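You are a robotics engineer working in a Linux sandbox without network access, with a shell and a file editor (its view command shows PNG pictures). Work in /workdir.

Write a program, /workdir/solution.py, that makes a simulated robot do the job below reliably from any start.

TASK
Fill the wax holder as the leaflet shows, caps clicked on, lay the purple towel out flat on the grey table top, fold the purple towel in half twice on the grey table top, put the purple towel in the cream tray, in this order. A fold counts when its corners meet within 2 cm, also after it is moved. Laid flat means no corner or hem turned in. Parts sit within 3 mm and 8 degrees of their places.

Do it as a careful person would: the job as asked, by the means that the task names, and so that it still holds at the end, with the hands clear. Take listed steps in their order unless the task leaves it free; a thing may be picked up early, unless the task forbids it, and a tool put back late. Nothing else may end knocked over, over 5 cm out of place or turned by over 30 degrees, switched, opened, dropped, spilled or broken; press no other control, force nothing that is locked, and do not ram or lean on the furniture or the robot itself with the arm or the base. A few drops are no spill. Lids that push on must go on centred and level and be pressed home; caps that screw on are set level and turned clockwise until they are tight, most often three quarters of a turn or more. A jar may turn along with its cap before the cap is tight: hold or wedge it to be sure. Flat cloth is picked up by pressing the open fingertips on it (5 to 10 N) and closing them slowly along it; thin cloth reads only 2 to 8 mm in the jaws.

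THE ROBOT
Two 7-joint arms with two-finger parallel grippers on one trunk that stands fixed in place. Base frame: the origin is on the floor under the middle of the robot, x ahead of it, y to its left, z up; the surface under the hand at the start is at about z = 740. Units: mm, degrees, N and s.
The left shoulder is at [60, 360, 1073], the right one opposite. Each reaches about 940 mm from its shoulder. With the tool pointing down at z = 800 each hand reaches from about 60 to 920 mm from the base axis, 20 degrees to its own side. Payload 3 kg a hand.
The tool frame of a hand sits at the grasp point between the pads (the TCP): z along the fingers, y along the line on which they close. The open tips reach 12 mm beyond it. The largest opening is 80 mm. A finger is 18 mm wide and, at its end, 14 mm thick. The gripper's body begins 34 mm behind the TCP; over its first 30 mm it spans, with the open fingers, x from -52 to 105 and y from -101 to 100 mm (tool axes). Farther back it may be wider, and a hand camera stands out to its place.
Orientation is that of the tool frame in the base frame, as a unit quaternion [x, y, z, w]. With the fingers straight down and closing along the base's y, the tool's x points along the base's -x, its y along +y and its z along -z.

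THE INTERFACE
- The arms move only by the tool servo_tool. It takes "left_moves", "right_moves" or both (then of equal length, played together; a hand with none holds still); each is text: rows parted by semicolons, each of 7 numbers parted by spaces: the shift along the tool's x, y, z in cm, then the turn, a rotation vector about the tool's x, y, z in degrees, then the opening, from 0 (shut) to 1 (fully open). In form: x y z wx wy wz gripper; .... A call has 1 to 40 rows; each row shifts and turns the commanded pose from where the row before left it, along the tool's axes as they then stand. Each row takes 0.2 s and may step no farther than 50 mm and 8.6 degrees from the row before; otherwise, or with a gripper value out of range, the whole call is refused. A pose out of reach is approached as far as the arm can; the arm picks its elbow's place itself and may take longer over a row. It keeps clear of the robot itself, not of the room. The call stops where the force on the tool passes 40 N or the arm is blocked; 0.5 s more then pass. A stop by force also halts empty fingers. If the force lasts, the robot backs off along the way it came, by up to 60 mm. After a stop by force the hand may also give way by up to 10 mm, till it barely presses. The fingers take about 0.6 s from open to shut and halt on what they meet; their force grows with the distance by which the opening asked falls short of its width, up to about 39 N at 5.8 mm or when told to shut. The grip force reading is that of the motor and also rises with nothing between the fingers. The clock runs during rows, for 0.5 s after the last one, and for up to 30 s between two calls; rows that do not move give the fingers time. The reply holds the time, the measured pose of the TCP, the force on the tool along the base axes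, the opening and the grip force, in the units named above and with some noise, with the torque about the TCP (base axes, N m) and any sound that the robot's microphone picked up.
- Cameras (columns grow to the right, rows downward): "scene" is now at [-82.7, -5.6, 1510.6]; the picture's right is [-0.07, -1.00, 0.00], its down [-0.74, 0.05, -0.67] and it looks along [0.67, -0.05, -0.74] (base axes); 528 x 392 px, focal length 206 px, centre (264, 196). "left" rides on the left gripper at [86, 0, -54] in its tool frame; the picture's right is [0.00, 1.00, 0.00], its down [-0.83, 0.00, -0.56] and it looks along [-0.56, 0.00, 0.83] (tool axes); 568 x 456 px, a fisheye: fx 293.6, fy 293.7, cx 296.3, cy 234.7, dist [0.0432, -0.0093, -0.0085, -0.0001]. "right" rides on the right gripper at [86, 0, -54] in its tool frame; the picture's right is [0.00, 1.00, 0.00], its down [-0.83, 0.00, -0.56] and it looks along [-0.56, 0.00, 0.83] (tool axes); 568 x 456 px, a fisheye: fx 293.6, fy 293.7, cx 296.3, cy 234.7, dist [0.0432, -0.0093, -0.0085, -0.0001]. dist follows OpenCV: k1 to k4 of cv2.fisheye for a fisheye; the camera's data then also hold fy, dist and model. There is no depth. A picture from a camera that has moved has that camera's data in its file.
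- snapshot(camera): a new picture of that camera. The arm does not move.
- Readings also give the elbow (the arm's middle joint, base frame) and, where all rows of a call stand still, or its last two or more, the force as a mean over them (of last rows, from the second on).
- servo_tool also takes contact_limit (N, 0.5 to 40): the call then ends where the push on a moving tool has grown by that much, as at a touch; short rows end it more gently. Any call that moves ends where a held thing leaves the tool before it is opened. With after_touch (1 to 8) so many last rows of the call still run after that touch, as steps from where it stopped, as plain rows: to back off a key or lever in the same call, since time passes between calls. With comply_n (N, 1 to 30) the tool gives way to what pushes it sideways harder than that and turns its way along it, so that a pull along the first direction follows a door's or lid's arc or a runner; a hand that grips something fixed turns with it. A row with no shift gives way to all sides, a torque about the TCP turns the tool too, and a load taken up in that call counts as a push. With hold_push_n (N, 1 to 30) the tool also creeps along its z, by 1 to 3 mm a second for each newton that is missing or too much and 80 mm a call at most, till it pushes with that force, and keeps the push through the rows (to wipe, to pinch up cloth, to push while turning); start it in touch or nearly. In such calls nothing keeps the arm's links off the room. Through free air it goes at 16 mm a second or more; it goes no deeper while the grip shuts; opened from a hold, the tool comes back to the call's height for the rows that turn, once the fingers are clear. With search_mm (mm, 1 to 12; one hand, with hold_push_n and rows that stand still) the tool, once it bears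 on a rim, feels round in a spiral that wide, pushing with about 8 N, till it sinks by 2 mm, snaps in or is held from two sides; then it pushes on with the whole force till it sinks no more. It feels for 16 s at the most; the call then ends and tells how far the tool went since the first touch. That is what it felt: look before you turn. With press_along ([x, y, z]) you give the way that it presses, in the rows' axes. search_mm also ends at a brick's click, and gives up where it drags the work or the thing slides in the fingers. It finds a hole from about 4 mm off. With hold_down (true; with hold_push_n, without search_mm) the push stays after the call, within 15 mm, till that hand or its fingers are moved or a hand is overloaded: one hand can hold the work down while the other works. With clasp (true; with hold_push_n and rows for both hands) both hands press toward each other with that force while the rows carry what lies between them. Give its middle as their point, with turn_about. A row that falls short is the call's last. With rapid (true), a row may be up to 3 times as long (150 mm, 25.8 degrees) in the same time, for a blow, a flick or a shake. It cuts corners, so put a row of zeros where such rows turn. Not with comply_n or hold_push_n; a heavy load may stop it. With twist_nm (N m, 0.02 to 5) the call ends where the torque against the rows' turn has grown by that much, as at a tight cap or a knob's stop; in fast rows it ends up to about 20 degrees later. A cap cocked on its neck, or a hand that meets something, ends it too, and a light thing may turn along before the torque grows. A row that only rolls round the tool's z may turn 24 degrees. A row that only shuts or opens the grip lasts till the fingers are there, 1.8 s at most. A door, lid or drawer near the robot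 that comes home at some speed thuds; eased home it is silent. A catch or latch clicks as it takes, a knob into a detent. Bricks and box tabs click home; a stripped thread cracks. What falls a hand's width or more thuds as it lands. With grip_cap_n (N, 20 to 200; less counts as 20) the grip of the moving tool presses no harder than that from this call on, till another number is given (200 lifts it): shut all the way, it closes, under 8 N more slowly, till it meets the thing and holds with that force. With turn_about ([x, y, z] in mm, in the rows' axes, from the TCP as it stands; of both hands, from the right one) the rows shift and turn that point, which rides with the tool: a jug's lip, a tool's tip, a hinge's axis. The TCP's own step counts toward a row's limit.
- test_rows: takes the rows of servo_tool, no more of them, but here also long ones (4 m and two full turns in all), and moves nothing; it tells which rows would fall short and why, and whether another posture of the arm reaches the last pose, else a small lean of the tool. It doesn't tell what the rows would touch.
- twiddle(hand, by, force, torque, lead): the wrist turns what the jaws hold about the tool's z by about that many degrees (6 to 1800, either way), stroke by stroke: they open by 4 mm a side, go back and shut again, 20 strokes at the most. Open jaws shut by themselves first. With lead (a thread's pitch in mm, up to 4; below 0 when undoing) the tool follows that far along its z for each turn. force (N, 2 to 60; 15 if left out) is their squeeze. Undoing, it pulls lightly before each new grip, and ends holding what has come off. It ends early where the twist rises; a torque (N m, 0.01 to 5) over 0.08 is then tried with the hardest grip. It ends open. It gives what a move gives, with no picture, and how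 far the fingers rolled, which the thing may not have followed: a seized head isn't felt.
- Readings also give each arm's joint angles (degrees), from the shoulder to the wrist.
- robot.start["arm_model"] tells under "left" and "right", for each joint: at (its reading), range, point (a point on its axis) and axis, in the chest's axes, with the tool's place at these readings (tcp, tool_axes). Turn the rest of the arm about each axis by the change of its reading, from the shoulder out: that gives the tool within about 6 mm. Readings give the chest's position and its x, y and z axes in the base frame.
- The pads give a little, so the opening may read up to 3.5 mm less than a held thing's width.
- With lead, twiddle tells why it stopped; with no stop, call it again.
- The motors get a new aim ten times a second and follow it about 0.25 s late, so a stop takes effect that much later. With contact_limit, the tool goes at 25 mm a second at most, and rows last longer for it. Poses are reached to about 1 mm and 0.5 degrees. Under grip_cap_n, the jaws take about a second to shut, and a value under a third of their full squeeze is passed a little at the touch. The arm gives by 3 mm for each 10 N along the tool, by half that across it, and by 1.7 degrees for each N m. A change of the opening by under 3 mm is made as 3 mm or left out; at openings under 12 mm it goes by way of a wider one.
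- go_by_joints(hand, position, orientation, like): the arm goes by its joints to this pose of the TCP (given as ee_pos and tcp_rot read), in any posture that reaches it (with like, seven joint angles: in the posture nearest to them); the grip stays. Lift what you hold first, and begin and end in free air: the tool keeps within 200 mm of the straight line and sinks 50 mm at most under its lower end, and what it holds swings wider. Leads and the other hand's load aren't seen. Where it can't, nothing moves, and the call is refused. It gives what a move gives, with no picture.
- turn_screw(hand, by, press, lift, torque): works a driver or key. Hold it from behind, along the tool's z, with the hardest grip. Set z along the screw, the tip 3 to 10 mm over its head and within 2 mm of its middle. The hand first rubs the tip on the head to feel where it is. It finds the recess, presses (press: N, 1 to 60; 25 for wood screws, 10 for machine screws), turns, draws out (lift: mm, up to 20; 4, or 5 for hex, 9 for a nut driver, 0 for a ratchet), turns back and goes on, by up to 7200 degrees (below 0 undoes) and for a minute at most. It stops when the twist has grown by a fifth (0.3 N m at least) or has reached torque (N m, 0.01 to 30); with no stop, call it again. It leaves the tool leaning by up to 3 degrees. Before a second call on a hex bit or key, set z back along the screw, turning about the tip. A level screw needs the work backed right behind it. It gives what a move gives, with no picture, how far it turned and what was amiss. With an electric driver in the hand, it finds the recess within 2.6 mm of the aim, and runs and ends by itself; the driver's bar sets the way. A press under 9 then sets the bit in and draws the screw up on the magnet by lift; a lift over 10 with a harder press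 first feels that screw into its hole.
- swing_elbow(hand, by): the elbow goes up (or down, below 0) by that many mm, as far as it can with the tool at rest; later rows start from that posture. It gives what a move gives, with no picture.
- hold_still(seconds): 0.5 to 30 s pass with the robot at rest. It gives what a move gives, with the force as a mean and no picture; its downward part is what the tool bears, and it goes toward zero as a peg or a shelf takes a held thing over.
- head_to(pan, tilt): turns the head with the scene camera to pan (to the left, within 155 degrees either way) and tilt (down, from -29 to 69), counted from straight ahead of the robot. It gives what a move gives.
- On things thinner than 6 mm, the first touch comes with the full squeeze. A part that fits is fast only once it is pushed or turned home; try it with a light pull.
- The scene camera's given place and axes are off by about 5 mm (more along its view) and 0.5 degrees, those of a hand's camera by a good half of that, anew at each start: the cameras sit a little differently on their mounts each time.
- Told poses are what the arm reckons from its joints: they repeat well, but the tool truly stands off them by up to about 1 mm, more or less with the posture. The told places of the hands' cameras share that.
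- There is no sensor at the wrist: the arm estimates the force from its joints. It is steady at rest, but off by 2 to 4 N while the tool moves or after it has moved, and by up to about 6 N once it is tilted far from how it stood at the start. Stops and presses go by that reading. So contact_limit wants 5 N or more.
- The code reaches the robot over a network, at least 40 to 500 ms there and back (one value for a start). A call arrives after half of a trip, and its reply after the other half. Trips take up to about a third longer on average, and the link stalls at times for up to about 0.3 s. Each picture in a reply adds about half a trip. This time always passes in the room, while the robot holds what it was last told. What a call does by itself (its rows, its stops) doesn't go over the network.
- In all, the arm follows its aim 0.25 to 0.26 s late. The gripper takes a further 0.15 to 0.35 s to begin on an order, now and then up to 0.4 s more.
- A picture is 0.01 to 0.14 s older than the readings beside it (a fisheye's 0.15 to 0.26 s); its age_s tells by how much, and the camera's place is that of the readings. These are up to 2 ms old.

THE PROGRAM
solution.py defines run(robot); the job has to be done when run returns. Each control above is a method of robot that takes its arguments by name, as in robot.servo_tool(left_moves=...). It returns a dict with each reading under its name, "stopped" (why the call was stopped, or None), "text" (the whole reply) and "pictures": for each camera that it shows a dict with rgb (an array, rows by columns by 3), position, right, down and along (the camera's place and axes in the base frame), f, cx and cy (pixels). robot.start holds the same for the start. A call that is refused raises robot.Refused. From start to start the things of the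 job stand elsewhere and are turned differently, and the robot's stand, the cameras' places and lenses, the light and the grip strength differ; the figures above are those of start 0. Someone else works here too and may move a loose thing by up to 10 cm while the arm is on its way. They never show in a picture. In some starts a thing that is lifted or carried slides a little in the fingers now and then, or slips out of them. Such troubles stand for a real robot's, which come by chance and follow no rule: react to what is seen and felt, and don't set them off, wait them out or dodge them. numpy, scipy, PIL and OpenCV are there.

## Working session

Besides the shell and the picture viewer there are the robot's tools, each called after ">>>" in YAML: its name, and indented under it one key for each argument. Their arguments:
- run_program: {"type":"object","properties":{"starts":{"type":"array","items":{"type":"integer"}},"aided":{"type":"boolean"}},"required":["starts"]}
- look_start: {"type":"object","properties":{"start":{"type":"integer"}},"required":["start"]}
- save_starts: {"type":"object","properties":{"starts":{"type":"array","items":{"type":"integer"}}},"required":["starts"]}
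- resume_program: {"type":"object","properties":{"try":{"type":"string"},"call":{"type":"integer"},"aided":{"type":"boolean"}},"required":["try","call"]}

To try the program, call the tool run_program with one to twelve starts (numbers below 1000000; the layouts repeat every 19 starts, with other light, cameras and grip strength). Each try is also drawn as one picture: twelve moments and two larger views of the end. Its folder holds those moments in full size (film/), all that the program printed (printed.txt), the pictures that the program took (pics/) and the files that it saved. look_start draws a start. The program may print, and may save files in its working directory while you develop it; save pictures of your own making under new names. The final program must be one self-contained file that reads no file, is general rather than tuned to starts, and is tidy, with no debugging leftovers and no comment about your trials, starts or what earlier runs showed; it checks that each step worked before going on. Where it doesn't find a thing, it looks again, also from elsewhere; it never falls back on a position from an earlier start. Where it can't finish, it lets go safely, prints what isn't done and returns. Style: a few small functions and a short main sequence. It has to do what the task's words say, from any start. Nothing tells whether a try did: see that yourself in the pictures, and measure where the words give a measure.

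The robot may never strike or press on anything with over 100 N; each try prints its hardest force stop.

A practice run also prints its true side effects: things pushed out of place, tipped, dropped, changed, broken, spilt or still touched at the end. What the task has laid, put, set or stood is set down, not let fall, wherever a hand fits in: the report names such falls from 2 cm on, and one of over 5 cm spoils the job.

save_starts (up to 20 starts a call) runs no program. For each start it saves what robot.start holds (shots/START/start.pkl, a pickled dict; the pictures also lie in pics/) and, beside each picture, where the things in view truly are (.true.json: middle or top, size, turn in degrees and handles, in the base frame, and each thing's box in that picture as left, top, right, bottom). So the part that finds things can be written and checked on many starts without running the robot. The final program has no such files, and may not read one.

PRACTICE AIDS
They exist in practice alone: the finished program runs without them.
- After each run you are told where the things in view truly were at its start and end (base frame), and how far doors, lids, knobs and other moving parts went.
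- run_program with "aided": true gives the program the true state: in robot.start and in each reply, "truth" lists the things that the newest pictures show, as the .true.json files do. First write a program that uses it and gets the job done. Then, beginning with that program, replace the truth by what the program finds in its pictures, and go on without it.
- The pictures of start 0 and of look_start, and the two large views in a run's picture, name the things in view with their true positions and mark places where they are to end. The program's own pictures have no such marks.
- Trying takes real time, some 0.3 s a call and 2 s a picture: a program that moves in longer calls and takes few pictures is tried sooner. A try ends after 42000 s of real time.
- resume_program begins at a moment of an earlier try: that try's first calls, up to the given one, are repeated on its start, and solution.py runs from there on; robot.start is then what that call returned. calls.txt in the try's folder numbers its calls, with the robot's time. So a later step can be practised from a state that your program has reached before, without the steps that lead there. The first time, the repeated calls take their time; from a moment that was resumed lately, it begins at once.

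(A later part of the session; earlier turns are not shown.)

View /workdir/dev/a.png

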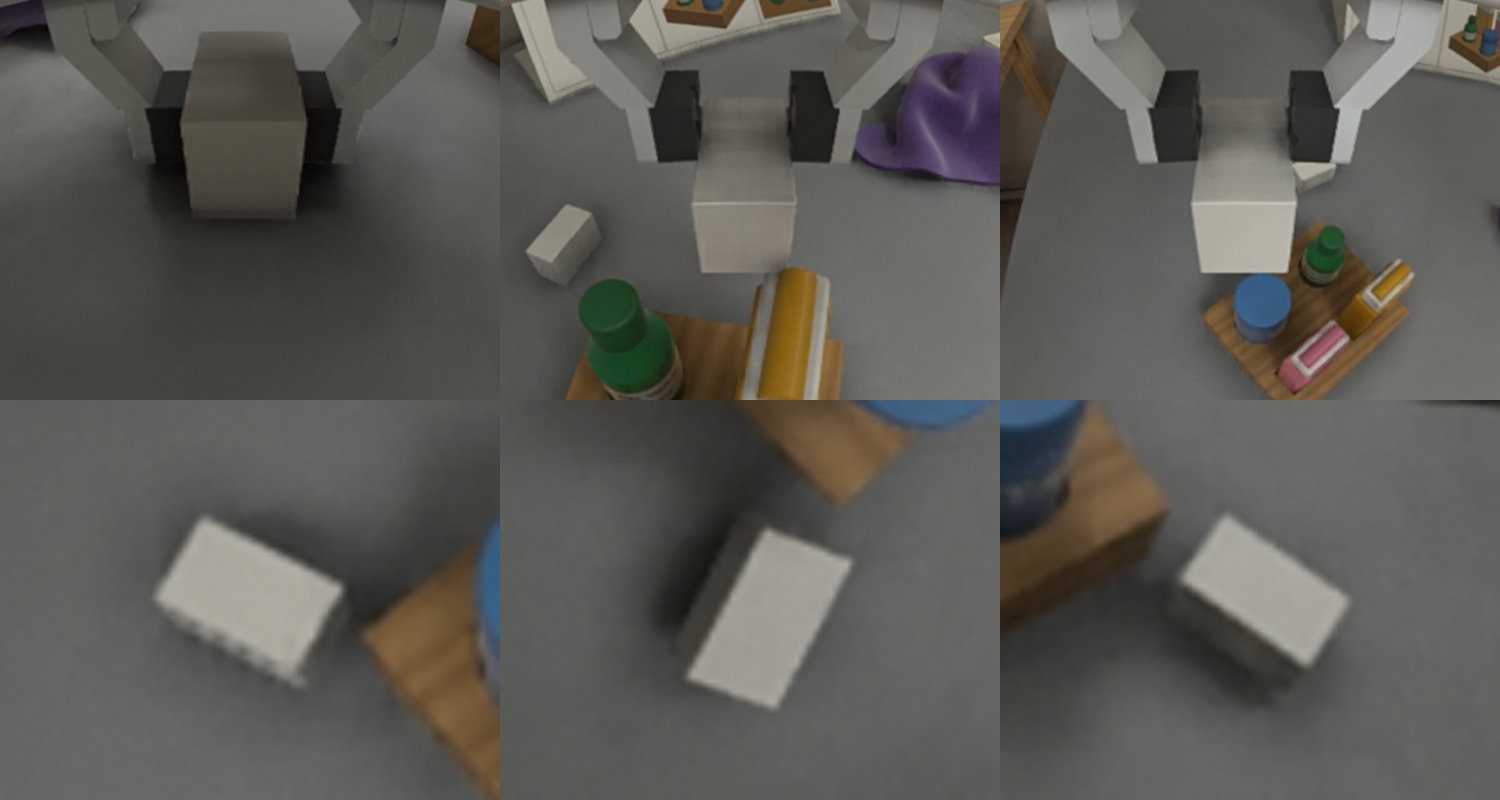

